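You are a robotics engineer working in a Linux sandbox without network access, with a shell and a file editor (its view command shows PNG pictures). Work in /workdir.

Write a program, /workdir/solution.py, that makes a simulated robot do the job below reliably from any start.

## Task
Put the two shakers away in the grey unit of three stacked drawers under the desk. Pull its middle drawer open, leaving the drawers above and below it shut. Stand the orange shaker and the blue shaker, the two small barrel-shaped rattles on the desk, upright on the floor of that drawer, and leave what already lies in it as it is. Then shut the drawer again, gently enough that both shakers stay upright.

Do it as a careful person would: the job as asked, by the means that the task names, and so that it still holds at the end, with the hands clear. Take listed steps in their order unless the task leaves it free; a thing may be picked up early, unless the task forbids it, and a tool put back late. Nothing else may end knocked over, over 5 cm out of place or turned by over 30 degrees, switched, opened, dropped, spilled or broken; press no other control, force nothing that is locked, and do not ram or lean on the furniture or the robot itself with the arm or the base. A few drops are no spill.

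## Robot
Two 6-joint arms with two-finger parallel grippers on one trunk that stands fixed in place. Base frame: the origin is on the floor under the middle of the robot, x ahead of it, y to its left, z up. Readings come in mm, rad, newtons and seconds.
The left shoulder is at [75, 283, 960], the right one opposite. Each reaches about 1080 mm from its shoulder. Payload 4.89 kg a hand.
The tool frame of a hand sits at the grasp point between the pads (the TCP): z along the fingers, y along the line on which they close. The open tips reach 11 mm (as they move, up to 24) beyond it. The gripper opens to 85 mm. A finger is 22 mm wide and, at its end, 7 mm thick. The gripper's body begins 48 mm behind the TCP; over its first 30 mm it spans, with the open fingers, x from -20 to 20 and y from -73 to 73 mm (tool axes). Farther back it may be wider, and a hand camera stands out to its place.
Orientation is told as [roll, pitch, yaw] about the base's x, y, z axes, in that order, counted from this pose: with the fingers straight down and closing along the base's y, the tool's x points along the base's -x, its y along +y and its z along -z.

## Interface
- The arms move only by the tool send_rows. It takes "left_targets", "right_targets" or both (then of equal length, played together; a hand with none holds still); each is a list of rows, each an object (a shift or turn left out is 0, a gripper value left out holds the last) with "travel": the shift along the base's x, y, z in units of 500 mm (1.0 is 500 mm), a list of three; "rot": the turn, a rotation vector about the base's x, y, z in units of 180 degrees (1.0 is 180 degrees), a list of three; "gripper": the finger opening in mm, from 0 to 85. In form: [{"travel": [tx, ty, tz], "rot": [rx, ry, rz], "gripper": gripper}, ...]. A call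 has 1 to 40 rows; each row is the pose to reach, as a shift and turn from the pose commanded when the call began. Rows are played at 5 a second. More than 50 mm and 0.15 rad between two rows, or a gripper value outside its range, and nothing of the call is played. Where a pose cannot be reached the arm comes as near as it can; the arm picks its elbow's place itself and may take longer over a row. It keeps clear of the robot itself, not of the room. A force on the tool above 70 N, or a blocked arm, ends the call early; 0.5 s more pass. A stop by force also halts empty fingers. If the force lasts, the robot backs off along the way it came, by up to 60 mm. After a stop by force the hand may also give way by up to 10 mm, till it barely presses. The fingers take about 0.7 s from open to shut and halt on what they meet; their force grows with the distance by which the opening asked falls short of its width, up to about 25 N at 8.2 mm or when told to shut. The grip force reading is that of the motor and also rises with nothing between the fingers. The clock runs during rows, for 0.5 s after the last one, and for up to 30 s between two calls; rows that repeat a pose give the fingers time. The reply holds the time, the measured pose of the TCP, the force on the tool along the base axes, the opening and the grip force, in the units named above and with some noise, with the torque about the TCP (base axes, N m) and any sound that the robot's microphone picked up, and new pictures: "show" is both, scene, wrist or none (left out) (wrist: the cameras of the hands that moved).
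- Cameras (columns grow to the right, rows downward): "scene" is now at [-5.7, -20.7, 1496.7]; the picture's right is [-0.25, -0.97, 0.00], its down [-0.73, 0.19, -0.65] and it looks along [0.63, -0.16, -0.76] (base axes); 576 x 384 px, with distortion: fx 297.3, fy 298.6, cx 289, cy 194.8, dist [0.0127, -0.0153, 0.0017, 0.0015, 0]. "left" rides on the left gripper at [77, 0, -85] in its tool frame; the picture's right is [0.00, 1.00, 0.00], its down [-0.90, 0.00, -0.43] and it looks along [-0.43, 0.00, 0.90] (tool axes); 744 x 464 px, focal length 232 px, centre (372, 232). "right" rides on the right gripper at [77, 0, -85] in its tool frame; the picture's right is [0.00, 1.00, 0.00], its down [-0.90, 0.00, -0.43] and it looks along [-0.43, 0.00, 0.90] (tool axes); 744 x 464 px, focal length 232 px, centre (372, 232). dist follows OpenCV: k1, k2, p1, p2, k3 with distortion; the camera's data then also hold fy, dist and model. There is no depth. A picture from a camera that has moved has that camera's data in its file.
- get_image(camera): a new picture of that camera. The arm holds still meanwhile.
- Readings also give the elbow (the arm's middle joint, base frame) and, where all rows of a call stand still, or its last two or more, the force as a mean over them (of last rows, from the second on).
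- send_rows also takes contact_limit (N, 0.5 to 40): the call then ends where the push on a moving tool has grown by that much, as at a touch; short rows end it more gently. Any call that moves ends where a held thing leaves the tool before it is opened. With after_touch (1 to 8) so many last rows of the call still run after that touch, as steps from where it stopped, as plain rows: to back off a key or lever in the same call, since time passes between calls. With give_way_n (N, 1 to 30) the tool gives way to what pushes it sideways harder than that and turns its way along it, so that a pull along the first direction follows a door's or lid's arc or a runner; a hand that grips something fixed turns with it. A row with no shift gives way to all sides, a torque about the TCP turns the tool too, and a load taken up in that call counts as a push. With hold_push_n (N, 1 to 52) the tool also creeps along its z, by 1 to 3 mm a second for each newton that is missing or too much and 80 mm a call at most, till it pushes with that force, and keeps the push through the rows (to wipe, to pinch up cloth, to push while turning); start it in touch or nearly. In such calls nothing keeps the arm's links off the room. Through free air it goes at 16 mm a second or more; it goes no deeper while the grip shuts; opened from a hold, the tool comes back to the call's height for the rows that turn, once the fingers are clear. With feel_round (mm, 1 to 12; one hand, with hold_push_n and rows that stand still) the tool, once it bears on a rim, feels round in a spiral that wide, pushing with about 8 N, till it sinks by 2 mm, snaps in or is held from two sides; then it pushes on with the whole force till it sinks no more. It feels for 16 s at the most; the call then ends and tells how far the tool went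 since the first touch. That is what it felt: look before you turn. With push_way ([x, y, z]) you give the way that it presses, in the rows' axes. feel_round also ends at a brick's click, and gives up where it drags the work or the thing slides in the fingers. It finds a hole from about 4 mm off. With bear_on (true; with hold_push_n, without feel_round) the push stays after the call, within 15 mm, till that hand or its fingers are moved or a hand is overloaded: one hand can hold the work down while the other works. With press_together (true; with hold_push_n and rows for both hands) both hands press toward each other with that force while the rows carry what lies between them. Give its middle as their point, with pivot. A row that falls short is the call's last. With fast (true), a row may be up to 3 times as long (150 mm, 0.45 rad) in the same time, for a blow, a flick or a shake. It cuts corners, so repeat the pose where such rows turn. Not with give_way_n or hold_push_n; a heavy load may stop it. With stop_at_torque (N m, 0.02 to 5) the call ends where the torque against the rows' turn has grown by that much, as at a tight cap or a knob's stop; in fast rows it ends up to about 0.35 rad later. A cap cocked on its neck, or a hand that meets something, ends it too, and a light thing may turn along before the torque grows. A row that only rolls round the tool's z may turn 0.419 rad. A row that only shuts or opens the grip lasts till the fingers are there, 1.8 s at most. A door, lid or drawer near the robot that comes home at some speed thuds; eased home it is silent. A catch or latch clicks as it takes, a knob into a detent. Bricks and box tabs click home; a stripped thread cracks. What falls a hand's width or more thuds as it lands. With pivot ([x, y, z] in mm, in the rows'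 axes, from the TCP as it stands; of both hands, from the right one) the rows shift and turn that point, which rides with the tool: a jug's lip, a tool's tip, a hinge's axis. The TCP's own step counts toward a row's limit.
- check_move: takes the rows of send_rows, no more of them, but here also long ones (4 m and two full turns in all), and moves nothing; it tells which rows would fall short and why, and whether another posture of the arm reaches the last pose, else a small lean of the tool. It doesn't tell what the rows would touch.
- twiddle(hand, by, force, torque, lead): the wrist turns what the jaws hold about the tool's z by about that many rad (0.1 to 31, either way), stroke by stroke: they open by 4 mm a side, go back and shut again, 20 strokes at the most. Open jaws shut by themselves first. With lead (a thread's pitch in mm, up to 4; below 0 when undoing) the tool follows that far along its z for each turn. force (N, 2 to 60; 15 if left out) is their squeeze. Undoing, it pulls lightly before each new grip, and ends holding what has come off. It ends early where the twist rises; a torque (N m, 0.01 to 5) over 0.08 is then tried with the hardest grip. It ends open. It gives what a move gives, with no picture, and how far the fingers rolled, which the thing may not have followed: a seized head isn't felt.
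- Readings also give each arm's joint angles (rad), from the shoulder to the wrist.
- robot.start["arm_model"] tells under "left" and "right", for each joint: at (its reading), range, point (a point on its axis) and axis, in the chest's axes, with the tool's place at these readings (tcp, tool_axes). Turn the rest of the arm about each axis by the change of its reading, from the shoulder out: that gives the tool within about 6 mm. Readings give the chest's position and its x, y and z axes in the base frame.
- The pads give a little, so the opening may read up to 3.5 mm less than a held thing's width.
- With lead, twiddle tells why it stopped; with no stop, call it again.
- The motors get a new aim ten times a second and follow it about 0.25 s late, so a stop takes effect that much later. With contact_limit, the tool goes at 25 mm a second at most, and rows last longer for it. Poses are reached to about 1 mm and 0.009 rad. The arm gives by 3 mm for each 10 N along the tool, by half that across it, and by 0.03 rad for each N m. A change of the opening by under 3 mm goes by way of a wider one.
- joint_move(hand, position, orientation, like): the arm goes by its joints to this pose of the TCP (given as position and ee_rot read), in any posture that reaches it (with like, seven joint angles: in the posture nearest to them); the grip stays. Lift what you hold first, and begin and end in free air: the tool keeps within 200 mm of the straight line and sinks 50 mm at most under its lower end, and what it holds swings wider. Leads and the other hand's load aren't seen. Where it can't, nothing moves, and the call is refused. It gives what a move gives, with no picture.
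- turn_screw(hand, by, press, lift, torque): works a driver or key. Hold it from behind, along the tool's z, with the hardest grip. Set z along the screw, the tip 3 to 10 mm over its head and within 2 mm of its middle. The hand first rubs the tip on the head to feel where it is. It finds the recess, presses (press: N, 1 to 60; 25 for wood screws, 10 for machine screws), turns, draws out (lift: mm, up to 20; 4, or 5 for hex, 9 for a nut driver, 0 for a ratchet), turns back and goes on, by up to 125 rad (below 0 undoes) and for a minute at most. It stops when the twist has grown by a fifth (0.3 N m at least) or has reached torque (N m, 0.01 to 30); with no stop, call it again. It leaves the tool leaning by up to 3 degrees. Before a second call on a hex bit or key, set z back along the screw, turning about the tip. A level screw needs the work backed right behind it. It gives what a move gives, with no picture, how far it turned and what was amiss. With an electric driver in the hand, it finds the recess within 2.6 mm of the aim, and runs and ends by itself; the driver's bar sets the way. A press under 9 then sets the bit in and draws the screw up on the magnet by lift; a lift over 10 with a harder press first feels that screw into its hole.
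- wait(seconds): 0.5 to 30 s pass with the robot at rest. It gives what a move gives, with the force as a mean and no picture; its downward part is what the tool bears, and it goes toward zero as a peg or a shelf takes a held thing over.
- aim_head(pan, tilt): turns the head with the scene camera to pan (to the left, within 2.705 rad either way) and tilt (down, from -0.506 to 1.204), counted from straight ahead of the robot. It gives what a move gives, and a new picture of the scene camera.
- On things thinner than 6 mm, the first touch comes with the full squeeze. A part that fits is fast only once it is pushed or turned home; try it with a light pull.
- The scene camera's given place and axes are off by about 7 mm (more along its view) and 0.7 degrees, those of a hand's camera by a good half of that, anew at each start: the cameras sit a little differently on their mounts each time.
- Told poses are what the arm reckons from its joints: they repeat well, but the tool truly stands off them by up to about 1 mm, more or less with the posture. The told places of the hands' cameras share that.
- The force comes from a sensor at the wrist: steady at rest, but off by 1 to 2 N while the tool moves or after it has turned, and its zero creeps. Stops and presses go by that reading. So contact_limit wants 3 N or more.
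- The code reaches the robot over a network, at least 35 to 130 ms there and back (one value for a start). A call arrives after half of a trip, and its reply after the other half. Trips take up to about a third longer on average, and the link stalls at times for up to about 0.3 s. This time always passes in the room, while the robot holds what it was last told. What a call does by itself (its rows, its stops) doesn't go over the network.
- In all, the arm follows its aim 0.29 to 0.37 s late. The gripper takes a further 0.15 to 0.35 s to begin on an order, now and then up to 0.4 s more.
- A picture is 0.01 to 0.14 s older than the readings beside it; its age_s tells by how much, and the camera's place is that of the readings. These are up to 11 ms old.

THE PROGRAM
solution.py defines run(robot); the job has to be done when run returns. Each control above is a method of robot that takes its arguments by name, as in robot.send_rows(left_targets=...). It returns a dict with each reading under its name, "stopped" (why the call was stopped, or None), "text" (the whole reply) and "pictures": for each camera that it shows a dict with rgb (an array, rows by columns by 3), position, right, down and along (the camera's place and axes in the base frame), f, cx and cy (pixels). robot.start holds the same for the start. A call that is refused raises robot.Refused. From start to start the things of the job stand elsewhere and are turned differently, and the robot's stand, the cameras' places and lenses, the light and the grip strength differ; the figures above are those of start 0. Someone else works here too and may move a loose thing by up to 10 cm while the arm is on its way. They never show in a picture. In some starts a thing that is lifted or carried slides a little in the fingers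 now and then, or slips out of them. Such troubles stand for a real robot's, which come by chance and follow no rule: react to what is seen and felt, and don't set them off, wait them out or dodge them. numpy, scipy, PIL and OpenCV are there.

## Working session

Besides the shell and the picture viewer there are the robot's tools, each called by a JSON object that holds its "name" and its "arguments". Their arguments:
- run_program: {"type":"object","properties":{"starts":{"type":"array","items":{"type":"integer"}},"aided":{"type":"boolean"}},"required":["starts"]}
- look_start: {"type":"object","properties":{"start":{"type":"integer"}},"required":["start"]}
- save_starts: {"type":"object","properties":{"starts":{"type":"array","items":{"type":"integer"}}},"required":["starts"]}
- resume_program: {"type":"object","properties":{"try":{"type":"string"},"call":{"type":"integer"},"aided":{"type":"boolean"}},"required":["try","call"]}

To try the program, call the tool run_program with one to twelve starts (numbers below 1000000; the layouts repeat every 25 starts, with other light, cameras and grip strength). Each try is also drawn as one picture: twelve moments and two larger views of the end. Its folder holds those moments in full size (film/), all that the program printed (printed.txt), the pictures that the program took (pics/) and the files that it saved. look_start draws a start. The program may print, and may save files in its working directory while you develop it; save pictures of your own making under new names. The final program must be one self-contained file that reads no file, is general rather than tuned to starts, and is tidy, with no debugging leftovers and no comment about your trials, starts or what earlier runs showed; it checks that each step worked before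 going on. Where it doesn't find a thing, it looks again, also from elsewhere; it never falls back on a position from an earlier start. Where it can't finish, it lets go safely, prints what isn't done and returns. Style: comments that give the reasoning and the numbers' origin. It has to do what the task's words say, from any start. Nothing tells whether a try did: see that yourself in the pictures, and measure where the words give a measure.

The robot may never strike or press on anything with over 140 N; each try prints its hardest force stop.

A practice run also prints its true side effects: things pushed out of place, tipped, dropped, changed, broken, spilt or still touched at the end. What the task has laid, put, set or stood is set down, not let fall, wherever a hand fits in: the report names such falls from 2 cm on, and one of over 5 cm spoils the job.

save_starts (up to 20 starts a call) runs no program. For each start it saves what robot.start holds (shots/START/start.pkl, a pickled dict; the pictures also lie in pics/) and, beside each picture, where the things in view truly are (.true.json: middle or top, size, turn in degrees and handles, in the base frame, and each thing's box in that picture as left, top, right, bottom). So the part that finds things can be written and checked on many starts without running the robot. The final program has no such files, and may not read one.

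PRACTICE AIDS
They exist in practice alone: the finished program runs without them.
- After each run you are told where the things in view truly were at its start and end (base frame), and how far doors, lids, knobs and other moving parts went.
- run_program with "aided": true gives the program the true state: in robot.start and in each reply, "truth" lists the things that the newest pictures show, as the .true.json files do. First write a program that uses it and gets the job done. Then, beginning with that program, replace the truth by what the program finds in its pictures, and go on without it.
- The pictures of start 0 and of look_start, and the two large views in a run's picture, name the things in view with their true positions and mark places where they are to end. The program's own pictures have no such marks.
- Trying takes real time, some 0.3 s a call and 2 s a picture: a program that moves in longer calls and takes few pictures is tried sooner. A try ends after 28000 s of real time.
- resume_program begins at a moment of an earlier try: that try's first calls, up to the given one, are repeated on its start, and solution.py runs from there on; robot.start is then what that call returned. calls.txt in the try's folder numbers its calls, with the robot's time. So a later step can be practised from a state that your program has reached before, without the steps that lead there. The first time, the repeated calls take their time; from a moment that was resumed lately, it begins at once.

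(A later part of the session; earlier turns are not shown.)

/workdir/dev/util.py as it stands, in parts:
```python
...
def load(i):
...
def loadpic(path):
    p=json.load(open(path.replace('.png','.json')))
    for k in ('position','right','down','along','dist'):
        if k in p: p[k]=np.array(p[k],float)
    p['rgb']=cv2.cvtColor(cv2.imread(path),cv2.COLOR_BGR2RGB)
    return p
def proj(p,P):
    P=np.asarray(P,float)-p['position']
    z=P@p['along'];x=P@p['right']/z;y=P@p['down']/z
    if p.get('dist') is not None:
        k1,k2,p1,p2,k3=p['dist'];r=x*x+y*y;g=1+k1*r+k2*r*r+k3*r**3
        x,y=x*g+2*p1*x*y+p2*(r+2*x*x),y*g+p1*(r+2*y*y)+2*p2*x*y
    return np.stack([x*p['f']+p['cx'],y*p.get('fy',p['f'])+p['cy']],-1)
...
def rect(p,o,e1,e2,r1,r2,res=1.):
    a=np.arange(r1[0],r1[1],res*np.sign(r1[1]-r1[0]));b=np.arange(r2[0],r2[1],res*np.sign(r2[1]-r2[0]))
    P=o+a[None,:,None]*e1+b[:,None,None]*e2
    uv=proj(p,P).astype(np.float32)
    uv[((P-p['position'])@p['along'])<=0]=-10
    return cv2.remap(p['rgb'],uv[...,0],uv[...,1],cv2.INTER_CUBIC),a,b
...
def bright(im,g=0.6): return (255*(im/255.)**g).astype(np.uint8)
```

```bash
cd /workdir/dev; cat > runlog.py <<'E'
import pickle,glob,os,re,json,numpy as np
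from util import *
def frame(log):
    d=[t for t in log[0][2]['truth'] if 'middle drawer' in t['name'] and 'handles' in t][0]
    u=-np.array(d['axis']);u/=np.linalg.norm(u);h=d['handles'][0]
    return np.array([u,np.cross([0,0,1],u),[0,0,1]]).T,np.array([h[0],h[1],0.])
def shots(run):
    """(call number, camera, picture path, state) of the pictures after the start"""
    log=pickle.load(open(run+'/log.pkl','rb'))
    files=sorted(f for f in glob.glob(run+'/pics/*.png') if not os.path.basename(f).startswith('000'))
    out=[];state={};k=0
    for n,(name,kw,rep) in enumerate(log):
        state={**state,**rep}
        if name in('get_image','aim_head'):
            out.append((n,kw.get('camera','scene'),files[k],state));k+=1
    assert k==len(files),(run,k,len(files))
    return log,out
E
python3 - <<'E'
from runlog import *
np.set_printoptions(precision=0,suppress=True,linewidth=200)
ims=[]
for run in sorted(glob.glob('../runs/00[56]_*')):
    log,sh=shots(run);R,o=frame(log)
    ev=[];items={}
    for n,cam,f,st in sh:
        for t in st['truth']:
            p=(np.array(t['centre'])-o)@R if 'centre' in t else None
            if t['name']=='shaker' and cam!='scene' and 38<st[cam+'_width']<46:
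                d=np.array(t['centre'])-st[cam+'_position']
                if np.linalg.norm(d)<60: ev.append(f"{d[2]:.0f}/{np.hypot(*d[:2]):.0f}/{t['tilt']}")
            if p is not None and 300<p[2]<345 and 'drawer' not in t['name'] and t['name'] not in items:
                dr=[x for x in st['truth'] if x['name']=='middle drawer unit drawer']
                if dr: items[t['name']]=np.round(p+[dr[0]['now'],0,0]).tolist()
    print(run[8:],' '.join(ev),[l.strip()[:90] for l in open(run+'/trace.txt') if 'moved' in l and l.count('795.')==2], items if run.endswith(('t0','t5','t23')) else [v[:2] for v in items.values()])
    print('     sounds',set(k for _,_,r in log for k in r if 'sound' in k or 'hear' in k),[l for _,_,r in log for l in r.get('text','').split('\n') if re.search('sound|heard|click|thud',l)])
    n,cam,f,st=[s for s in sh if s[1]!='scene' and abs(loadpic(s[2])['position'][2]-660)<5][0]
    D=[x for x in st['truth'] if x['name']=='middle drawer unit drawer'][0]['now']
    im,a,b=rect(loadpic(f),o+[0,0,312]-D*R[:,0],R[:,1],R[:,0],(185,-185),(490,50),1.2);ims.append(cv2.cvtColor(im,cv2.COLOR_RGB2BGR))
cv2.imwrite('../view/a.png',np.vstack([np.hstack(ims[:5]),np.hstack(ims[5:10])]))
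E
```

```text
005_start2 -10/1/0 -10/0/0 -10/0/0 -10/0/0 -10/0/0 -10/0/0 -10/0/0 -10/1/0 -10/1/0 -10/1/0 [] [[212.0, -110.0], [187.0, 64.0], [414.0, -95.0], [403.0, 61.0]]
     sounds {'heard'} ['heard: click']
005_start4 -10/0/0 -11/0/0 -14/1/1 -14/0/0 -14/1/0 -11/0/0 -10/1/0 -10/1/0 -11/1/0 -10/0/0 [] [[212.0, -111.0], [187.0, 64.0], [414.0, -96.0], [404.0, 60.0]]
     sounds {'heard'} ['heard: click']
005_start9 -9/0/0 -10/1/0 [] [[212.0, -111.0], [187.0, 64.0], [414.0, -95.0], [404.0, 60.0]]
     sounds {'heard'} ['heard: thud, thud, thud', 'heard: thud']
006_start0 -10/0/0 -10/1/0 -15/1/0 -10/1/0 -10/1/0 -10/1/0 [] {'plug charger': [212.0, -110.0, 324.0], 'coiled cable': [187.0, 64.0, 319.0], 'acoustic string pack': [414.0, -95.0, 316.0], 'string winder': [404.0, 61.0, 319.0]}
     sounds {'heard'} ['heard: click']
006_start11 -10/0/0 -10/1/0 -11/0/0 -10/0/0 -10/0/0 -10/1/0 [] [[212.0, -111.0], [187.0, 64.0], [414.0, -95.0], [402.0, 60.0]]
     sounds {'heard'} ['heard: click']
006_start14 -10/0/0 -10/1/0 -10/1/0 -10/0/0 -11/0/1 -10/1/0 [] [[212.0, -111.0], [187.0, 64.0], [414.0, -96.0], [404.0, 60.0]]
     sounds {'heard'} ['heard: click']
006_start18 -10/1/0 -10/0/1 -11/0/0 -10/1/0 -10/0/0 -10/1/0 [] [[212.0, -111.0], [188.0, 64.0], [414.0, -95.0], [404.0, 60.0]]
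     sounds {'heard'} ['heard: click']
006_start19 -10/0/0 -22/1/1 -24/1/1 -10/1/0 -11/1/0 -46/2/0 [] [[211.0, -110.0], [187.0, 64.0], [414.0, -95.0], [403.0, 61.0]]
     sounds {'heard'} ['heard: click']
006_start20 -11/1/0 -11/0/0 -11/1/1 -10/0/0 -9/1/0 -10/1/0 [] [[212.0, -111.0], [187.0, 64.0], [414.0, -95.0], [403.0, 60.0]]
     sounds {'heard'} ['heard: click']
006_start23 -10/1/0 -10/1/0 -10/0/0 -11/1/0 -11/1/0 -11/1/0 [] {'coiled cable': [187.0, 64.0, 319.0], 'plug charger': [211.0, -110.0, 324.0], 'string winder': [403.0, 60.0, 319.0], 'acoustic string pack': [414.0, -95.0, 316.0]}
     sounds {'heard'} ['heard: click']
006_start3 -10/0/0 -10/0/1 -10/2/1 -10/0/0 -11/1/1 -10/1/0 [] [[187.0, 64.0], [212.0, -110.0], [403.0, 60.0], [414.0, -95.0]]
     sounds {'heard'} ['heard: click']
006_start5 -10/1/0 -9/0/0 -10/0/1 -10/1/0 -10/1/1 -10/1/0 [] {'plug charger': [211.0, -111.0, 324.0], 'coiled cable': [187.0, 64.0, 319.0], 'acoustic string pack': [414.0, -96.0, 316.0], 'string winder': [403.0, 60.0, 319.0]}
     sounds {'heard'} ['heard: click']
006_start9 -10/0/0 -30/6/0 -30/8/0 -11/2/0 -16/2/0 -17/2/1 ['# moved s0 [619. 405. 795.] [779. 110. 795.] 0'] [[212.0, -111.0], [187.0, 64.0], [414.0, -95.0], [404.0, 60.0]]
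     sounds {'heard'} ['heard: click']
```

View /workdir/view/a.png

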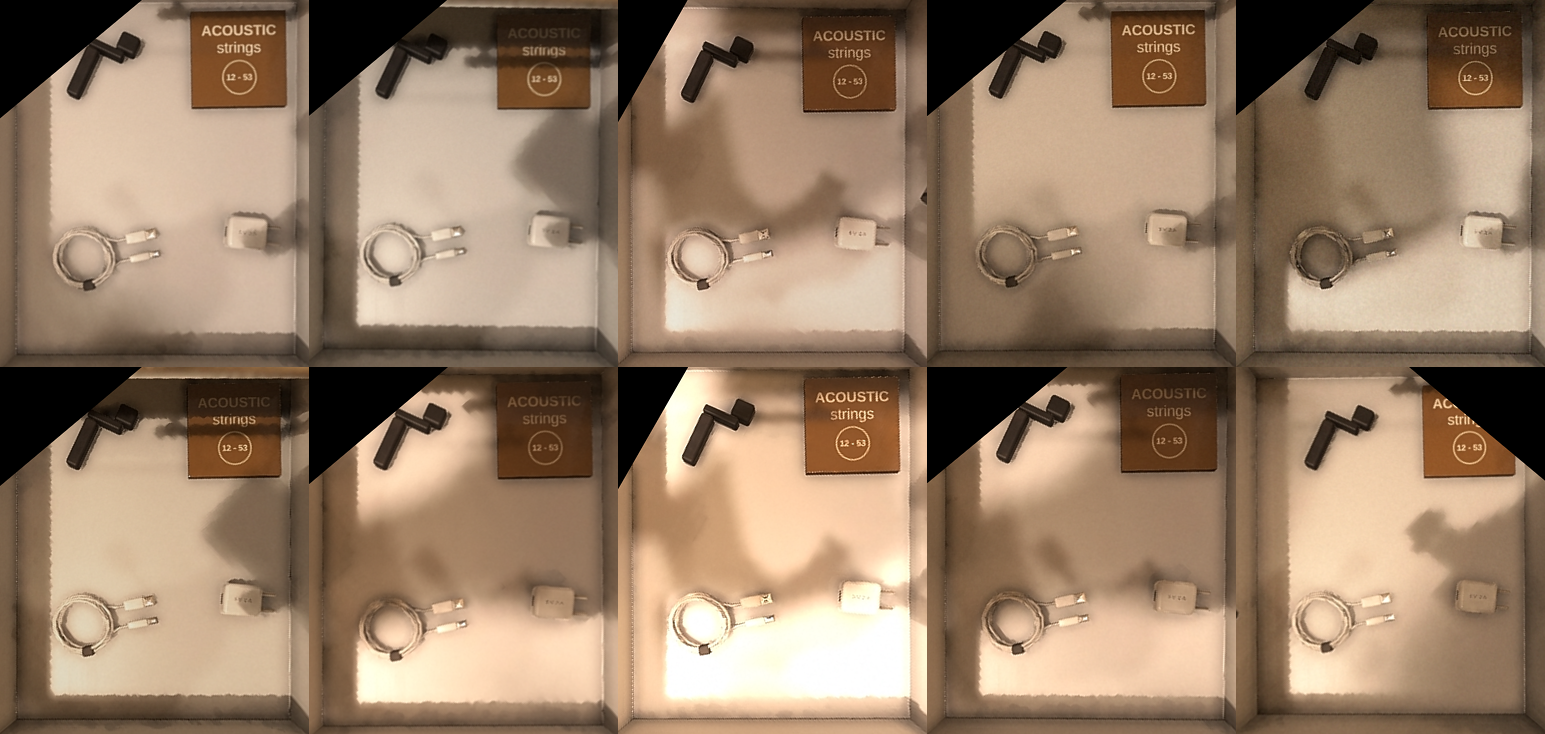

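```bash
cd /workdir/dev; python3 - <<'E'
from runlog import *
ims=[]
for run in sorted(glob.glob('../runs/006_*')):
    log,sh=shots(run)
    for n,cam,f,st in sh:
        if cam=='scene' or st[cam+'_width']<80: continue
        for t in st['truth']:
            if t['name']=='shaker' and np.linalg.norm(np.array(t['centre'])-st[cam+'_position'])<20:
                p=loadpic(f);uv=proj(p,np.array(t['centre'])).astype(int)
                im=cv2.cvtColor(bright(p['rgb'],0.75),cv2.COLOR_RGB2BGR)[max(0,uv[1]-110):,uv[0]-100:uv[0]+100][:240]
                im=cv2.copyMakeBorder(im,0,240-len(im),0,0,0);cv2.putText(im,run[17:]+' %d'%t['yaw'],(3,14),0,.45,(0,255,0));ims.append(im)
print(len(ims))
ims+= [ims[0]*0]*(21-len(ims))
cv2.imwrite('../view/a.png',np.vstack([np.hstack(ims[7*i:7*i+7]) for i in range(3)]))
E
```

```text
20
```

View /workdir/view/a.png

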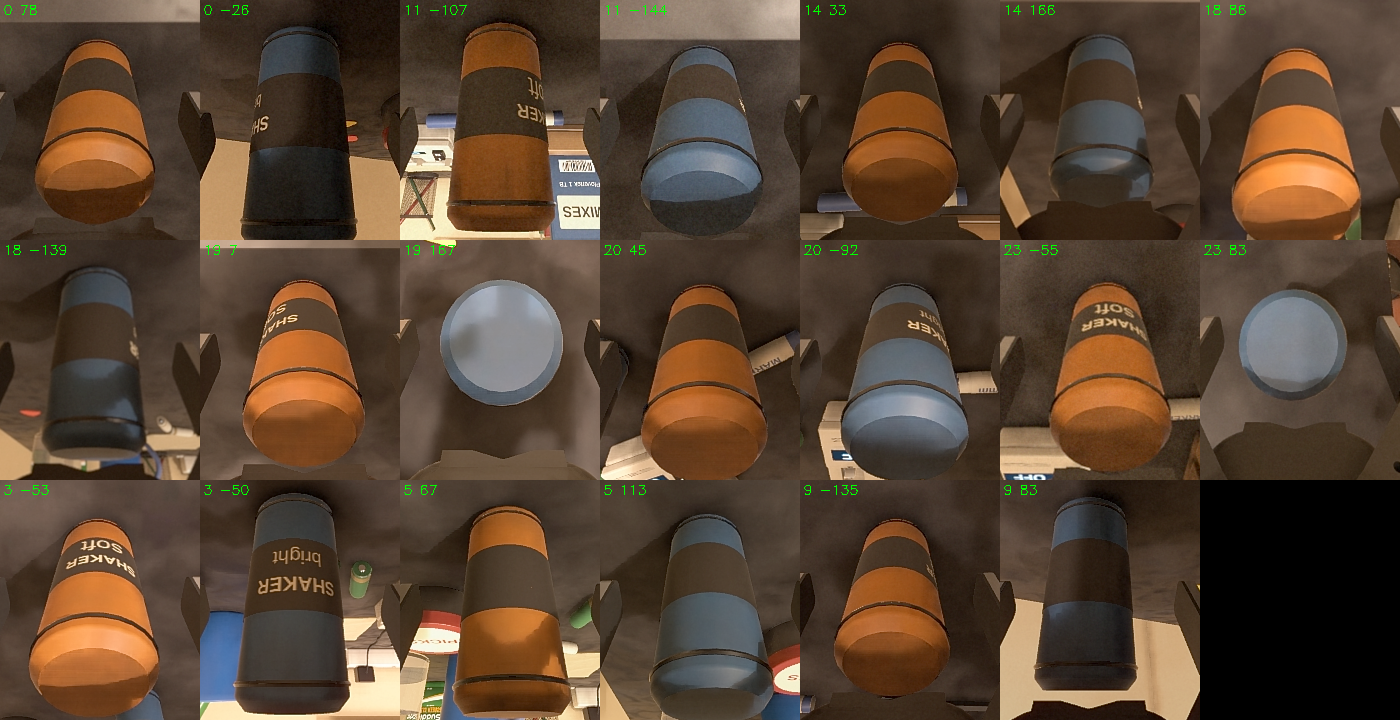

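```bash
cd /workdir/dev && ls -la . src && cat src/0_head.py src/a_arm.py src/b_room.py
```

```text
.:
total 52
drwxr-xr-x 3 agent agent 4096 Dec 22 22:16 .
drwxr-xr-x 8 agent agent 4096 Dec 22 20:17 ..
-rw-r--r-- 1 agent agent 4580 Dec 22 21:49 aided_job.py
-rw-r--r-- 1 agent agent 1750 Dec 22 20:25 dbg.py
-rw-r--r-- 1 agent agent 1433 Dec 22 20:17 e1.py
-rw-r--r-- 1 agent agent 2857 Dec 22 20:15 kin.py
-rw-r--r-- 1 agent agent 2620 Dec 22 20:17 lib0.py
-rw-r--r-- 1 agent agent 2019 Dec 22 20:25 offline.py
-rw-r--r-- 1 agent agent  843 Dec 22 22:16 runlog.py
-rw-r--r-- 1 agent agent 1398 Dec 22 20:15 s1.py
drwxr-xr-x 2 agent agent 4096 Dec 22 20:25 src
-rw-r--r-- 1 agent agent 2413 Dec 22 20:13 util.py

src:
total 52
drwxr-xr-x 2 agent agent  4096 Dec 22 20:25 .
drwxr-xr-x 3 agent agent  4096 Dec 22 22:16 ..
-rw-r--r-- 1 agent agent   298 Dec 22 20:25 0_head.py
-rw-r--r-- 1 agent agent  5851 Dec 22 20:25 a_arm.py
-rw-r--r-- 1 agent agent  5558 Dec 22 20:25 b_room.py
-rw-r--r-- 1 agent agent  6891 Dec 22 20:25 c_move.py
-rw-r--r-- 1 agent agent   535 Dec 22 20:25 d_view.py
-rw-r--r-- 1 agent agent 11628 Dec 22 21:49 f_plan.py
"""Put the two shakers away in the middle drawer of the unit under the desk."""

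import cv2
import numpy as np
from scipy.optimize import least_squares, minimize
from scipy.sparse.csgraph import dijkstra
from scipy.spatial.distance import cdist
from scipy.spatial.transform import Rotation, Slerp

UP = np.array([0.0, 0.0, 1.0])
HANDS = {"left": 1.0, "right": -1.0}


class Failed(Exception):
    """A step did not work; the message says what is wrong."""


def unit(v):
    v = np.asarray(v, float)
    return v / np.linalg.norm(v, axis=-1, keepdims=True)


def dot(a, b):
    return (a * b).sum(-1)


def turned(axis, angle):
    """Rotation matrices about one axis, for one angle or for many."""
    return Rotation.from_rotvec(np.multiply.outer(angle, axis)).as_matrix()


def tool_axes(z, y):
    """The tool frame (as columns) with the fingers along z that close along y."""
    z = unit(z)
    y = unit(y - z * dot(y, z)[..., None])
    return np.stack([np.cross(y, z), y, z], -1)


# ---------------------------------------------------------------- the arms
# The lengths (mm) and ranges (rad) are those of robot.start["arm_model"], with the joints
# turned back to zero. The right arm is the left one's mirror image. The robot keeps itself
# clear of its own body only, so the program needs this model to keep it clear of the room.

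MOUNT = np.array([60.0, 420.0, 960.0])
UPPER_ARM, FOREARM, WRIST_SIDE, WRIST_LINK, HAND_LENGTH = 425.0, 392.0, 134.0, 100.0, 242.0
# The wrist's bend is kept between 0 and pi, as the arms start: both ends are singular.
JOINT_LOW = np.array([-2.967, -1.658, 0.035, -1.152, 0.15, -3.054])
JOINT_HIGH = np.array([2.967, 1.955, 2.862, 4.765, np.pi - 0.15, 3.054])
# What counts as a comfortable distance from each joint's limit. The elbow wants most,
# because near the straight arm a few mm use up much of its angle.
JOINT_SLACK = np.array([0.2, 0.1, 0.35, 0.15, 0.3, 0.12])
FINGERS_DOWN = np.diag([-1.0, 1.0, -1.0])


def arm_plane(pan):
    """The outward direction in the arm's plane, and the plane's normal."""
    c, s = np.cos(pan), np.sin(pan)
    return np.stack([c, -s, 0 * c], -1), np.stack([s, c, 0 * c], -1)


def joints_for(hand, position, axes):
    """Inverse kinematics, elbow up. Out of reach gives a straight elbow, below its range."""
    mirror = np.array([1.0, HANDS[hand], 1.0])
    tcp, z, x = np.broadcast_arrays(position * mirror - MOUNT, axes[..., 2] * mirror,
                                    axes[..., 0] * mirror)
    wrist = tcp - HAND_LENGTH * z
    radius = np.maximum(np.hypot(wrist[..., 0], wrist[..., 1]), WRIST_SIDE)
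    pan = -np.arctan2(wrist[..., 1], wrist[..., 0]) - np.arcsin(WRIST_SIDE / radius)
    out, normal = arm_plane(pan)
    bend = np.arccos(np.clip(-dot(z, normal), -1, 1))
    link = unit(np.cross(z, normal) + 1e-9 * out)
    roll = np.arctan2(dot(np.cross(z, link), x), -dot(link, x))
    reach = wrist - WRIST_LINK * link
    r, h = dot(reach, out), reach[..., 2]
    cosine = (r * r + h * h - UPPER_ARM ** 2 - FOREARM ** 2) / (2 * UPPER_ARM * FOREARM)
    elbow = np.arccos(np.clip(cosine, -1, 1))
    lift = np.arctan2(r, h) - np.arctan2(FOREARM * np.sin(elbow), UPPER_ARM + FOREARM * np.cos(elbow))
    pitch = lift + elbow - np.arctan2(-link[..., 2], dot(link, out))
    wrap = (JOINT_LOW[3] + JOINT_HIGH[3]) / 2 - np.pi
    return np.stack([pan, lift, elbow, (pitch - wrap) % (2 * np.pi) + wrap, bend, roll], -1)


def skeleton(hand, q):
    """Forward kinematics: the joints' places, the arm plane's normal and the tool's pose."""
    out, normal = arm_plane(q[..., 0])
    lift, elbow, pitch, bend, roll = (q[..., i, None] for i in range(1, 6))
    shoulder = MOUNT + 0 * out
    middle = shoulder + UPPER_ARM * (np.sin(lift) * out + np.cos(lift) * UP)
    end = middle + FOREARM * (np.sin(lift + elbow) * out + np.cos(lift + elbow) * UP)
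    link = np.cos(lift + elbow - pitch) * out - np.sin(lift + elbow - pitch) * UP
    wrist = end - WRIST_SIDE * normal + WRIST_LINK * link
    z = -normal * np.cos(bend) - np.cross(link, normal) * np.sin(bend)
    x = -link * np.cos(roll) + np.cross(z, link) * np.sin(roll)
    mirror = np.array([1.0, HANDS[hand], 1.0])
    shoulder, middle, end, wrist, normal, z, x = (
        v * mirror for v in (shoulder, middle, end, wrist, normal, z, x))
    axes = np.stack([x, np.cross(z, x), z], -1)
    return shoulder, middle, end, wrist, normal, wrist + HAND_LENGTH * z, axes


def tool_pose(hand, q):
    return skeleton(hand, q)[-2:]


def joint_ease(q):
    """1 or more where every joint is comfortably inside its range, below 0 outside it."""
    return (np.minimum(q - JOINT_LOW, JOINT_HIGH - q) / JOINT_SLACK).min(-1)


def arm_balls(hand, q, opening):
    """The arm wrapped in balls: (centres, radii) of the arm, the hand and the fingertips."""
    shoulder, middle, end, wrist, normal, tcp, axes = skeleton(hand, q)
    inner = end - WRIST_SIDE * normal
    # Tubes as (from, to, radius, balls); the upper arm runs 138 mm beside the arm's plane.
    tubes = [(shoulder - 138 * normal, middle - 138 * normal, 54, 7),
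             (middle - 20 * normal, middle - 147 * normal, 58, 3),
             (middle - 7 * normal, end - 7 * normal, 41, 10),
             (end + 13 * normal, inner, 43, 4),
             (inner, wrist + 0.1 * (wrist - inner), 43, 3),
             (wrist - 20 * axes[..., 2], wrist + 80 * axes[..., 2], 43, 3)]
    centres = np.stack([a + (b - a) * t for a, b, _, n in tubes for t in np.linspace(0, 1, n)], -2)
    radii = np.array([r for _, _, r, n in tubes for _ in range(n)], float)
    # x, y, z in the tool frame and radius: the gripper's body, its linkage, the camera.
    half = opening / 2
    body = np.array([(0, 0, -125, 42), (0, 0, -95, 42), (82, 0, -96, 33), (50, 0, -120, 25)]
                    + [(0, y, -66, 24) for y in (-50, -25, 0, 25, 50)]
                    + [(0, s * (half + 17), -36, 17) for s in (-1, 1)], float)
    tips = np.array([(0, s * (half + 3), z, 12) for s in (-1, 1) for z in (-12, 9)], float)
    to_base = np.swapaxes(axes, -1, -2)
    return [(centres, radii)] + [(tcp[..., None, :] + b[:, :3] @ to_base, b[:, 3]) for b in (body, tips)]


# ---------------------------------------------------------------- the furniture
# Sizes (mm) of the drawer unit, the desk and the shakers, triangulated from hand-camera
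# pictures. They are told in the unit's frame: its origin is on the floor under the middle of
# the shut handles, u runs into the unit, v to the left, z up. Where that frame lies is found
# anew each time.

BAR_HEIGHTS = (161.0, 368.0, 519.0)
BAR_LENGTH, BAR_RADIUS = 170.0, 6.0
FRONT = 38.0                    # the drawer fronts, behind the bars
UNIT_HALF_WIDTH, UNIT_TOP = 210.0, 605.0
DRAWER_FLOOR = 312.0
DRAWER_INSIDE = (70.0, 482.0, 164.0)    # u from, u to (when shut) and half the width
DESK_TOP, DESK_EDGE, DESK_END = 750.0, -32.0, -380.0
SHAKER_HEIGHT, SHAKER_RADIUS = 90.0, 21.0
GOOD_GAP = 25.0                 # clearance that covers the cameras' and this model's errors


def box_gap(points, low, high):
    """Signed distance from points to a box."""
    d = np.maximum(np.asarray(low) - points, points - np.asarray(high))
    return np.linalg.norm(np.maximum(d, 0), axis=-1) + np.minimum(d.max(-1), 0)


def ball_gap(a, b):
    """The least gap between two sets of (centres, radii)."""
    d = np.linalg.norm(a[0][..., :, None, :] - b[0][..., None, :, :], axis=-1)
    return (d - a[1][:, None] - b[1]).min((-1, -2))


class Shaker:
    """Where a shaker is: its middle, and its axis from foot to cap."""

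    def __init__(self, centre, axis=UP):
        self.centre, self.axis = np.array(centre, float), unit(axis)

    @property
    def lean(self):
        return np.arccos(min(1.0, abs(self.axis[2])))

    def balls(self):
        reach = SHAKER_HEIGHT / 2 - SHAKER_RADIUS
        return self.centre + np.outer([-reach, 0, reach], self.axis), np.full(3, SHAKER_RADIUS + 2)


class Room:
    """The unit's frame, the drawer's travel, and the clearance of an arm from everything."""

    def __init__(self, x, y, yaw):
        self.place(x, y, yaw)
        self.pulled = 0.0
        self.shakers = {}

    def place(self, x, y, yaw):
        self.origin, self.yaw, self.axes = np.array([x, y, 0.0]), yaw, turned(UP, yaw)
        self.inward, self.leftward = self.axes[:, 0], self.axes[:, 1]

    def to_base(self, point):
        return self.origin + np.asarray(point, float) @ self.axes.T

    def to_unit(self, point):
        return (point - self.origin) @ self.axes

    def solid_boxes(self):
        half, out = DRAWER_INSIDE[2], self.pulled
        return [((DESK_EDGE, DESK_END, DESK_TOP - 40), (900, 3000, DESK_TOP)),
                ((FRONT, -UNIT_HALF_WIDTH, 0), (600, UNIT_HALF_WIDTH, UNIT_TOP)),
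                ((-6, -BAR_LENGTH / 2, BAR_HEIGHTS[2] - 6), (FRONT, BAR_LENGTH / 2, BAR_HEIGHTS[2] + 6)),
                ((-3000, -3000, 0), (3000, -980, 3000)),                        # the side wall
                ((FRONT - out, -UNIT_HALF_WIDTH, 280), (57 - out, UNIT_HALF_WIDTH, 457)),
                ((57 - out, -half - 12, 280), (DRAWER_INSIDE[0] - out, half + 12, 430)),
                ((57 - out, -half - 12, 280), (FRONT + 20, -half, 430)),
                ((57 - out, half, 280), (FRONT + 20, half + 12, 430)),
                ((57 - out, -half, 280), (FRONT + 20, half, DRAWER_FLOOR))]

    def cluttered_boxes(self):
        """Space left to other things. Only the fingertips, guided by sight, go in there."""
        half, out = DRAWER_INSIDE[2], self.pulled
        return [((310, DESK_END, DESK_TOP), (900, 3000, DESK_TOP + 115)),       # low equipment
                ((440, DESK_END, DESK_TOP), (900, 3000, 1400)),                 # bottles, screens
                ((280, 600, DESK_TOP), (900, 3000, 1200)),                      # a microphone
                ((57 - out, -half, 280), (FRONT + 20, half, DRAWER_FLOOR + 28)),
                ((-6 - out, -BAR_LENGTH / 2, BAR_HEIGHTS[1] - 6), (FRONT - out, BAR_LENGTH / 2, BAR_HEIGHTS[1] + 6))]

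    def gap(self, hand, q, opening, other, skip=None):
        """The least clearance of the arm at the joint angles q (one set or many).

        other holds the other arm's balls; skip names a shaker that the hand is to touch."""
        arm, body, tips = arm_balls(hand, q, opening)
        centres = np.concatenate([arm[0], body[0], tips[0]], -2)
        radii = np.concatenate([arm[1], body[1], tips[1]])
        local, blunt = self.to_unit(centres), len(radii) - len(tips[1])
        gaps = np.min([box_gap(local, *box) for box in self.solid_boxes()], 0) - radii
        # The fingertips are placed by sight to a few mm, so they need less room than the arm.
        gaps[..., blunt:] += 15
        clutter = np.min([box_gap(local[..., :blunt, :], *box) for box in self.cluttered_boxes()], 0)
        found = [gaps.min(-1), (clutter - radii[:blunt]).min(-1), ball_gap((centres, radii), other) - 15]
        # The robot's own beam, column and head, which the first balls of the upper arm adjoin.
        free = centres[..., 2:, :]
        trunk = np.minimum(box_gap(free, (-120, -555, 750), (175, 555, 800)),
                           np.hypot(free[..., 0], free[..., 1]) - np.where(free[..., 2] < 800, 90, 70))
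        found.append((trunk - radii[2:]).min(-1))
        # The hand against its own upper arm, elbow and forearm (the first 18 balls).
        found.append(ball_gap((centres[..., len(arm[1]):, :], radii[len(arm[1]):]),
                              (arm[0][..., :18, :], arm[1][:18])))
        for name, shaker in self.shakers.items():
            if name != skip:
                found.append(ball_gap((centres, radii), shaker.balls()) + 10)
        return np.min(found, 0)
```

```bash
cd /workdir/dev && cat src/c_move.py src/d_view.py src/f_plan.py
```

```text
# ---------------------------------------------------------------- moving

def other_hand(hand):
    return "right" if hand == "left" else "left"


def straight(start, end, spacing=5.0):
    """Closely spaced poses from one (position, axes) to another."""
    turn = Rotation.from_matrix(end[1] @ start[1].T).as_rotvec()
    count = 2 + int(max(np.linalg.norm(end[0] - start[0]), 300 * np.linalg.norm(turn)) / spacing)
    t = np.linspace(0, 1, count)[:, None]
    return start[0] + t * (end[0] - start[0]), Rotation.from_rotvec(t * turn).as_matrix() @ start[1]


def joint_line(a, b, spacing=0.02):
    return np.linspace(a, b, 2 + int(np.abs(b - a).max() / spacing))


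class Driver:
    """The robot with its latest readings, and moves that keep clear of the room."""

    def __init__(self, robot):
        self.robot, self.now, self.room = robot, dict(robot.start), None
        self.random = np.random.default_rng(0)

    def call(self, control, **arguments):
        reply = getattr(self.robot, control)(**arguments)
        self.now.update(reply)
        return reply

    def picture(self, camera):
        return View(self.call("get_image", camera=camera)["pictures"][camera])

    def pose(self, hand):
        turn = Rotation.from_euler("xyz", self.now[hand + "_ee_rot"]).as_matrix()
        return np.array(self.now[hand + "_position"], float), turn @ FINGERS_DOWN

    def joints(self, hand):
        # The readings list seven angles; the third stands for a joint that this arm lacks.
        return np.delete(np.array(self.now[hand + "_joint angles"], float), 2)

    def opening(self, hand):
        return self.now[hand + "_width"]

    def force(self, hand):
        return np.array(self.now[hand + "_contact_force"], float)

    def ease(self, hand, q, opening=85.0, skip=None, other_q=None):
        """How comfortable joint angles are: 1 or more is ample, 0 is at a limit or in touch."""
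        other = other_hand(hand)
        parts = arm_balls(other, self.joints(other) if other_q is None else other_q, 85.0)
        balls = [np.concatenate(column) for column in zip(*parts)]
        flat = q.reshape(-1, 6)
        ease = joint_ease(flat)
        inside = np.flatnonzero(ease > 0)
        for some in np.array_split(inside, 1 + len(inside) // 500):
            if len(some):
                gap = self.room.gap(hand, flat[some], opening, balls, skip)
                ease[some] = np.minimum(ease[some], gap / GOOD_GAP)
        return ease.reshape(q.shape[:-1])

    def set_opening(self, hand, opening):
        return self.call("send_rows", **{hand + "_targets": [{"gripper": float(opening)}]})

    def follow(self, hand, path, step=40.0, opening=None, **options):
        """Play closely spaced poses at about step mm a row. Returns why it stopped, or None."""
        positions, axes = path
        shifts = np.linalg.norm(np.diff(positions, axis=0), axis=1)
        turns = Rotation.from_matrix(axes[1:] @ np.swapaxes(axes[:-1], 1, 2)).magnitude()
        # 40 mm and 0.12 rad a row stay under the limits of 50 mm and 0.15 rad.
        rows_used = np.r_[0, np.cumsum(np.maximum(shifts / step, turns / 0.12) + 1e-9)]
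        # Speed up and slow down over two rows, so that nothing held or carried is jolted.
        speeds = np.ones(int(rows_used[-1]) + 3)
        speeds[[1, -2]], speeds[[0, -1]] = 0.7, 0.3
        marks = np.minimum(np.cumsum(speeds) / speeds.sum() * rows_used[-1], rows_used[-1])
        places = np.stack([np.interp(marks, rows_used, c) for c in positions.T], 1)
        frames = Slerp(rows_used, Rotation.from_matrix(axes))(marks).as_matrix()
        for some in np.array_split(np.arange(len(marks)), 1 + (len(marks) - 1) // 40):
            position, frame = self.pose(hand)
            rows = [{"travel": ((places[i] - position) / 500).tolist(),
                     "rot": (Rotation.from_matrix(frames[i] @ frame.T).as_rotvec() / np.pi).tolist()}
                    for i in some]
            if opening is not None:
                rows[0]["gripper"] = float(opening)
            stopped = self.call("send_rows", **{hand + "_targets": rows}, **options)["stopped"]
            if stopped:
                return stopped
        return None

    def move_to(self, hand, position, axes=None, **options):
        start = self.pose(hand)
        return self.follow(hand, straight(start, (position, start[1] if axes is None else axes)), **options)

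    def move_by(self, hand, shift, **options):
        return self.move_to(hand, self.pose(hand)[0] + shift, **options)

    def route(self, hand, goal, opening):
        """Joint angles from here to the goal, by way of random clear postures where needed."""
        start = self.joints(hand)
        ends = self.ease(hand, np.array([start, goal]), opening)
        for wanted in (1.5, 1.0, 0.6, 0.3):
            nodes = start + (goal - start) * self.random.uniform(0, 1, (400, 1))
            nodes += self.random.normal(0, 1, nodes.shape) * self.random.uniform(0.1, 0.6, (400, 1))
            nodes = np.vstack([start, goal, nodes[self.ease(hand, nodes, opening) > wanted][:150]])
            # The joints near the shoulder sweep most, so their turns cost most.
            lengths = cdist(*[nodes * [3, 3, 2.5, 1.2, 1, 0.5]] * 2) + 0.05
            checked = set()
            for _ in range(300):
                before = dijkstra(lengths, indices=1, return_predecessors=True)[1]
                chain = [0]
                while chain[-1] > 1 or chain == [0]:
                    chain.append(before[chain[-1]])
                if chain[-1] != 1:
                    break
                for a, b in sorted(set(zip(chain, chain[1:])) - checked):
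                    line = joint_line(nodes[a], nodes[b], 0.03)
                    # Close to a tight start or goal, no more room is asked than there is.
                    need = np.min([np.full(len(line), wanted)]
                                  + [ends[i] - 0.1 + 2 * np.abs(line - nodes[i]).max(1) for i in (0, 1)], 0)
                    if (self.ease(hand, line, opening) < need).any():
                        lengths[a, b] = lengths[b, a] = np.inf
                        break
                    checked.add((a, b))
                else:
                    return np.vstack([joint_line(nodes[a], nodes[b]) for a, b in zip(chain, chain[1:])])
        raise Failed(f"no clear way for the {hand} arm")

    def travel(self, hand, goal, opening=85.0):
        """Take the empty hand through free air to these joint angles."""
        if np.abs(goal - self.joints(hand)).max() < 0.01:
            return
        way = self.route(hand, goal, max(opening, self.opening(hand)))
        stopped = self.follow(hand, tool_pose(hand, way), opening=opening)
        if stopped or np.linalg.norm(self.pose(hand)[0] - tool_pose(hand, goal)[0]) > 15:
            raise Failed(f"the {hand} arm did not arrive ({stopped or 'fell short'})")


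# ---------------------------------------------------------------- pictures

class View:
    """A picture with its camera's geometry."""

    def __init__(self, picture):
        self.rgb, self.position = picture["rgb"], np.array(picture["position"], float)
        self.axes = np.array([picture["right"], picture["down"], picture["along"]], float).T
        self.focal = np.array([picture["f"], picture.get("fy", picture["f"])])
        self.centre = np.array([picture["cx"], picture["cy"]])
        self.dist = picture.get("dist")


# ---------------------------------------------------------------- choosing poses

# The hand camera's place and its axes (right, down, along, as columns) in the tool frame.
CAMERA_AT = np.array([77.0, 0.0, -85.0])
CAMERA_AXES = np.array([[0.0, 1.0, 0.0], [-0.902, 0.0, -0.431], [-0.431, 0.0, 0.902]]).T
BAR_OPENING = 34.0      # 11 mm of play on each side of the bar, and the tips still miss the front
BAR_DEPTH = 6.0         # the bar lies this far beyond the TCP: mid-pad when the fingers are shut
GRIP_RISE = 10.0        # above a shaker's middle: its cap then stays 13 mm from the palm
HOVER = 100.0           # from here the tips clear a shaker's cap, and it is in mid-picture
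LOW_RISE = 20.0         # a carried shaker's foot clears a pen, and has not far to fall
HIGH_RISE = 120.0       # its foot passes 30 mm over the other's cap
RELEASE_OPENING = 66.0  # 12 mm of play on each side of a shaker that has been set down


def rest_joints(hand):
    """High beside its own shoulder, out of the other arm's way and the head camera's view."""
    side = HANDS[hand]
    return joints_for(hand, np.array([430.0, 470.0 * side, 1080.0]), turned(UP, 0.3 * side) @ FINGERS_DOWN)


def viewpoints(driver, target, eyes, hands=tuple(HANDS)):
    """(cost, hand, joints) that put a hand camera at one of the eyes, facing the target.

    Earlier eyes are preferred. The fingers fill the picture's lower corners, so the target is
    put 12 degrees above its middle."""
    choices = []
    rolls = np.radians(np.arange(0, 360, 20))
    for rank, eye in enumerate(eyes):
        along = unit(target - eye)
        right = turned(along, rolls) @ unit(np.cross(along, UP + 0.2 * driver.room.inward))
        camera = np.stack([right, np.cross(along, right), along + 0 * right], -1)
        axes = camera @ turned([1, 0, 0], np.radians(-12)) @ CAMERA_AXES.T
        for hand in hands:
            q = joints_for(hand, eye - axes @ CAMERA_AT, axes)
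            ease = driver.ease(hand, q, other_q=rest_joints(other_hand(hand)))
            cost = 0.3 * rank - np.minimum(ease, 2.0) + 0.25 * np.abs(q - driver.joints(hand)).max(1)
            choices += [(cost[i], hand, q[i]) for i in np.flatnonzero(ease > 0.8)]
    return sorted(choices, key=lambda choice: choice[0])


def bar_grip(driver, hands=tuple(HANDS)):
    """The best way to hold the shut drawer's bar: (hand, position, axes, length of the pull).

    The fingers close across the bar, slanting down because the shoulders are far above it.
    Tilt and swing are searched, since the hand must fit under the desk at the start of the
    pull and clear the robot's own column at its end."""
    room = driver.room
    tilt, swing, flip, offset = (a.ravel()[:, None] for a in np.meshgrid(
        np.radians(np.arange(32, 66, 4)), np.radians(np.arange(-30, 31, 10)), [1, -1], [-30, 0, 30]))
    ahead = np.sin(tilt) * room.inward - np.cos(tilt) * UP
    axes = tool_axes(ahead * np.cos(swing) + room.leftward * np.sin(swing),
                     flip * (np.cos(tilt) * room.inward + np.sin(tilt) * UP))
    grips = room.to_base([0, 0, BAR_HEIGHTS[1]]) + offset * room.leftward - BAR_DEPTH * axes[..., 2]
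    best = (0.0, None)
    for hand in hands:
        def ease_at(shift):
            return driver.ease(hand, joints_for(hand, grips + shift, axes), BAR_OPENING,
                               other_q=rest_joints(other_hand(hand)))
        ease = np.minimum(ease_at(0), ease_at(-80 * axes[..., 2]))
        # The runners end at 405 mm. The longer the pull, the more floor is open to the hand.
        for pull in (80, 160, 230, 300, 330, 360, 385):
            ease = np.minimum(ease, ease_at(-pull * room.inward))
            leaving = np.minimum(ease, ease_at(-pull * room.inward - 45 * axes[..., 2]))
            merit = np.minimum(leaving, 1.2) + (pull - 385) / 200 - 0.2 * np.abs(swing[:, 0]) - np.abs(offset[:, 0]) / 600
            i = np.argmax(np.where(leaving > 0.3, merit, -9))
            if pull >= 300 and leaving[i] > 0.3 and (best[1] is None or merit[i] > best[0]):
                best = (merit[i], (hand, grips[i], axes[i], float(pull)))
    if best[1] is None:
        raise Failed("neither arm can pull the drawer far enough")
    note('bar grip', best[0], best[1][0], room.to_unit(best[1][1]), best[1][2][:, 2] @ room.axes, best[1][3])
    return best[1]


def through(corners, spacing=12.0):
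    """Points along a polyline, their distances from its start, and those of the corners."""
    corners = np.array(corners)
    along = np.r_[0, np.cumsum(np.linalg.norm(np.diff(corners, axis=0), axis=1) + 1e-6)]
    marks = np.unique(np.r_[np.linspace(0, along[-1], 2 + int(along[-1] / spacing)), along])
    return np.stack([np.interp(marks, along, c) for c in corners.T], 1), marks, along


def carry_path(room, start, end, turn, lane, rise):
    """Poses from start (position, axes) up by rise, across and down to the position end.

    The hand turns about the vertical only, so what it holds stays upright. A shaker that slips
    must land where it can be taken again: it goes along the desk in a lane (a value of u) well
    behind the edge, and leaves the desk straight above the drawer."""
    a, b = room.to_unit(start[0]), room.to_unit(end)
    height = max(a[2], b[2]) + rise
    corners = [a, [a[0], a[1], height]]
    if a[0] > DESK_EDGE > b[0]:
        door = np.clip(a[1], *np.clip([b[1] - 40, b[1] + 40], -90, 90))
        if lane is not None:
            corners += [[lane, a[1], height], [lane, door, height]]
        elif a[0] > 70:
            corners += [[70, door, height]]
        corners += [[min(a[0], 20), door, height], [max(b[0], -130), door, height]]
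        # Past the desk's edge it sinks at once, and goes the rest of the way over the drawer.
        corners += [[b[0], b[1], b[2] + 190], b]
    else:
        corners += [[b[0], b[1], height], b]
    points, marks, along = through(corners)
    done = np.interp(marks, [along[1], along[-2]], [0, 1])
    return room.to_base(points), turned(UP, done * turn) @ start[1]


def set_downs(driver, hand, name, axes, offset, spots, other_q=None):
    """(cost, position, turn) for standing a held shaker on one of the spots, best first.

    axes is the tool's frame while the shaker is upright, offset the TCP's place from the
    shaker's middle; spots holds (cost, middle of the standing shaker)."""
    turns = np.radians(np.arange(-180, 180, 15))
    spin = turned(UP, turns)
    positions = np.array([spot for _, spot in spots])[:, None] + spin @ offset
    ease = np.full(positions.shape[:2], 1.3)
    for rise in (0, 100, 200):
        live = np.nonzero(ease > 0.4)
        q = joints_for(hand, positions[live] + rise * UP, (spin @ axes)[live[1]])
        ease[live] = np.minimum(ease[live], driver.ease(hand, q, RELEASE_OPENING, name, other_q))
    cost = np.array([cost for cost, _ in spots])[:, None] - ease
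    return sorted(((cost[i, j], positions[i, j], turns[j]) for i, j in zip(*np.nonzero(ease > 0.4))),
                  key=lambda choice: choice[0])


def best_carry(driver, hand, name, start, choices, other_q=None, tries=25):
    """(cost, path) of the best of the set-downs to which the whole way is clear, or None."""
    room = driver.room
    ranked = [(cost + 0.1 * abs(whole), position, whole) for cost, position, turn in choices
              for whole in (turn, turn - np.copysign(2 * np.pi, turn))]
    # (extra cost, lane, rise): low and direct, low round the other shaker, or else over it.
    ways = [(0.0, None, LOW_RISE), (0.1, 130, LOW_RISE), (0.1, 50, LOW_RISE), (0.15, 210, LOW_RISE),
            (0.3, 10, LOW_RISE), (1.5, None, HIGH_RISE)]
    others = np.array([s.centre for n, s in room.shakers.items() if n != name]).reshape(-1, 1, 3)
    best = None
    for cost, position, turn in sorted(ranked, key=lambda choice: choice[0]):
        if tries <= 0 or (best and cost > best[0]):
            break
        for extra, lane, rise in ways:
            if best and cost + extra > best[0]:
                break
            path = carry_path(room, start, position, turn, lane, rise)
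            apart = np.abs(path[0] - GRIP_RISE * UP - others)
            if ((np.hypot(apart[..., 0], apart[..., 1]) < 2 * SHAKER_RADIUS + 15)
                    & (apart[..., 2] < SHAKER_HEIGHT + 15)).any():
                continue
            q = joints_for(hand, *path)
            if np.abs(np.diff(q, axis=0)).max() > 1.0 or joint_ease(q).min() < 0.3:
                tries -= 0.03
                continue
            tries -= 0.5
            ease = driver.ease(hand, q[::2], 2 * SHAKER_RADIUS, name, other_q).min()
            total = cost + extra + max(0.0, 1.0 - ease)
            if ease > 0.35 and (best is None or total < best[0]):
                best = (total, path)
    return best


def standing_grips(driver, name, hands):
    """(cost, hand, position, axes) for taking a standing shaker, best first.

    The fingers always close level, so that the pads keep it upright. The hand comes from
    straight above where it can, and slants only as far as the reach demands."""
    position = driver.room.shakers[name].centre + GRIP_RISE * UP
    pitch, yaw = (a.ravel() for a in np.meshgrid(np.radians([0, 12, 24, 32, 40, 48, 56, 66, -12, -24, -32, -40]),
                                                 np.radians(np.arange(0, 360, 15))))
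    axes = turned(UP, yaw) @ turned([0, 1, 0], pitch) @ FINGERS_DOWN
    choices = []
    for hand in hands:
        stops = np.stack([position + 0 * axes[..., 2], position - HOVER / 2 * axes[..., 2],
                          position - HOVER * axes[..., 2], position + LOW_RISE * UP + 0 * axes[..., 2]])
        q = joints_for(hand, stops, axes)
        ease = driver.ease(hand, q, 85.0, name, rest_joints(other_hand(hand))).min(0)
        ease[np.ptp(q[..., 5], axis=0) > 1] = -1
        cost = 1.5 * np.abs(pitch) - np.minimum(ease, 1.3) + 0.1 * np.abs(q[2, :, 5])
        # Fingers that close along the desk's edge keep off the things behind the shaker.
        cost += 0.3 * np.abs(axes[..., 1] @ driver.room.inward)
        choices += [(cost[i], hand, position, axes[i], pitch[i]) for i in np.flatnonzero(ease > 0.4)]
    return sorted(choices, key=lambda choice: choice[0])


def plan_transfer(driver, name, spots, hands=tuple(HANDS)):
    """The best (hand, position, axes) from which a standing shaker gets to a spot, or None."""
    best, known, tried = None, {}, {}
    least = min(cost for cost, _ in spots) - 1.3
    for cost, hand, position, axes, pitch in standing_grips(driver, name, hands):
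        if best and cost + least > best[0]:
            break
        tried[hand, pitch] = tried.get((hand, pitch), 0) + 1
        if tried[hand, pitch] > 3:
            continue
        other_q = rest_joints(other_hand(hand))
        # Grips of one slant differ by a turn about the vertical, so they share their set-downs.
        if (hand, pitch) not in known:
            known[hand, pitch] = axes, set_downs(driver, hand, name, axes, GRIP_RISE * UP, spots, other_q)
        first, choices = known[hand, pitch]
        ahead = Rotation.from_matrix(axes @ first.T).as_rotvec()[2]
        choices = [(c, p, (turn - ahead + np.pi) % (2 * np.pi) - np.pi) for c, p, turn in choices]
        carry = best_carry(driver, hand, name, (position, axes), choices, other_q, tries=8)
        if carry and (best is None or cost + carry[0] < best[0]):
            best = (cost + carry[0], (hand, position, axes))
            info = (hand, np.degrees(pitch), round(cost, 2), round(carry[0], 2), driver.room.to_unit(carry[1][0][-1]))
    if best: note('transfer', name, *info)
```

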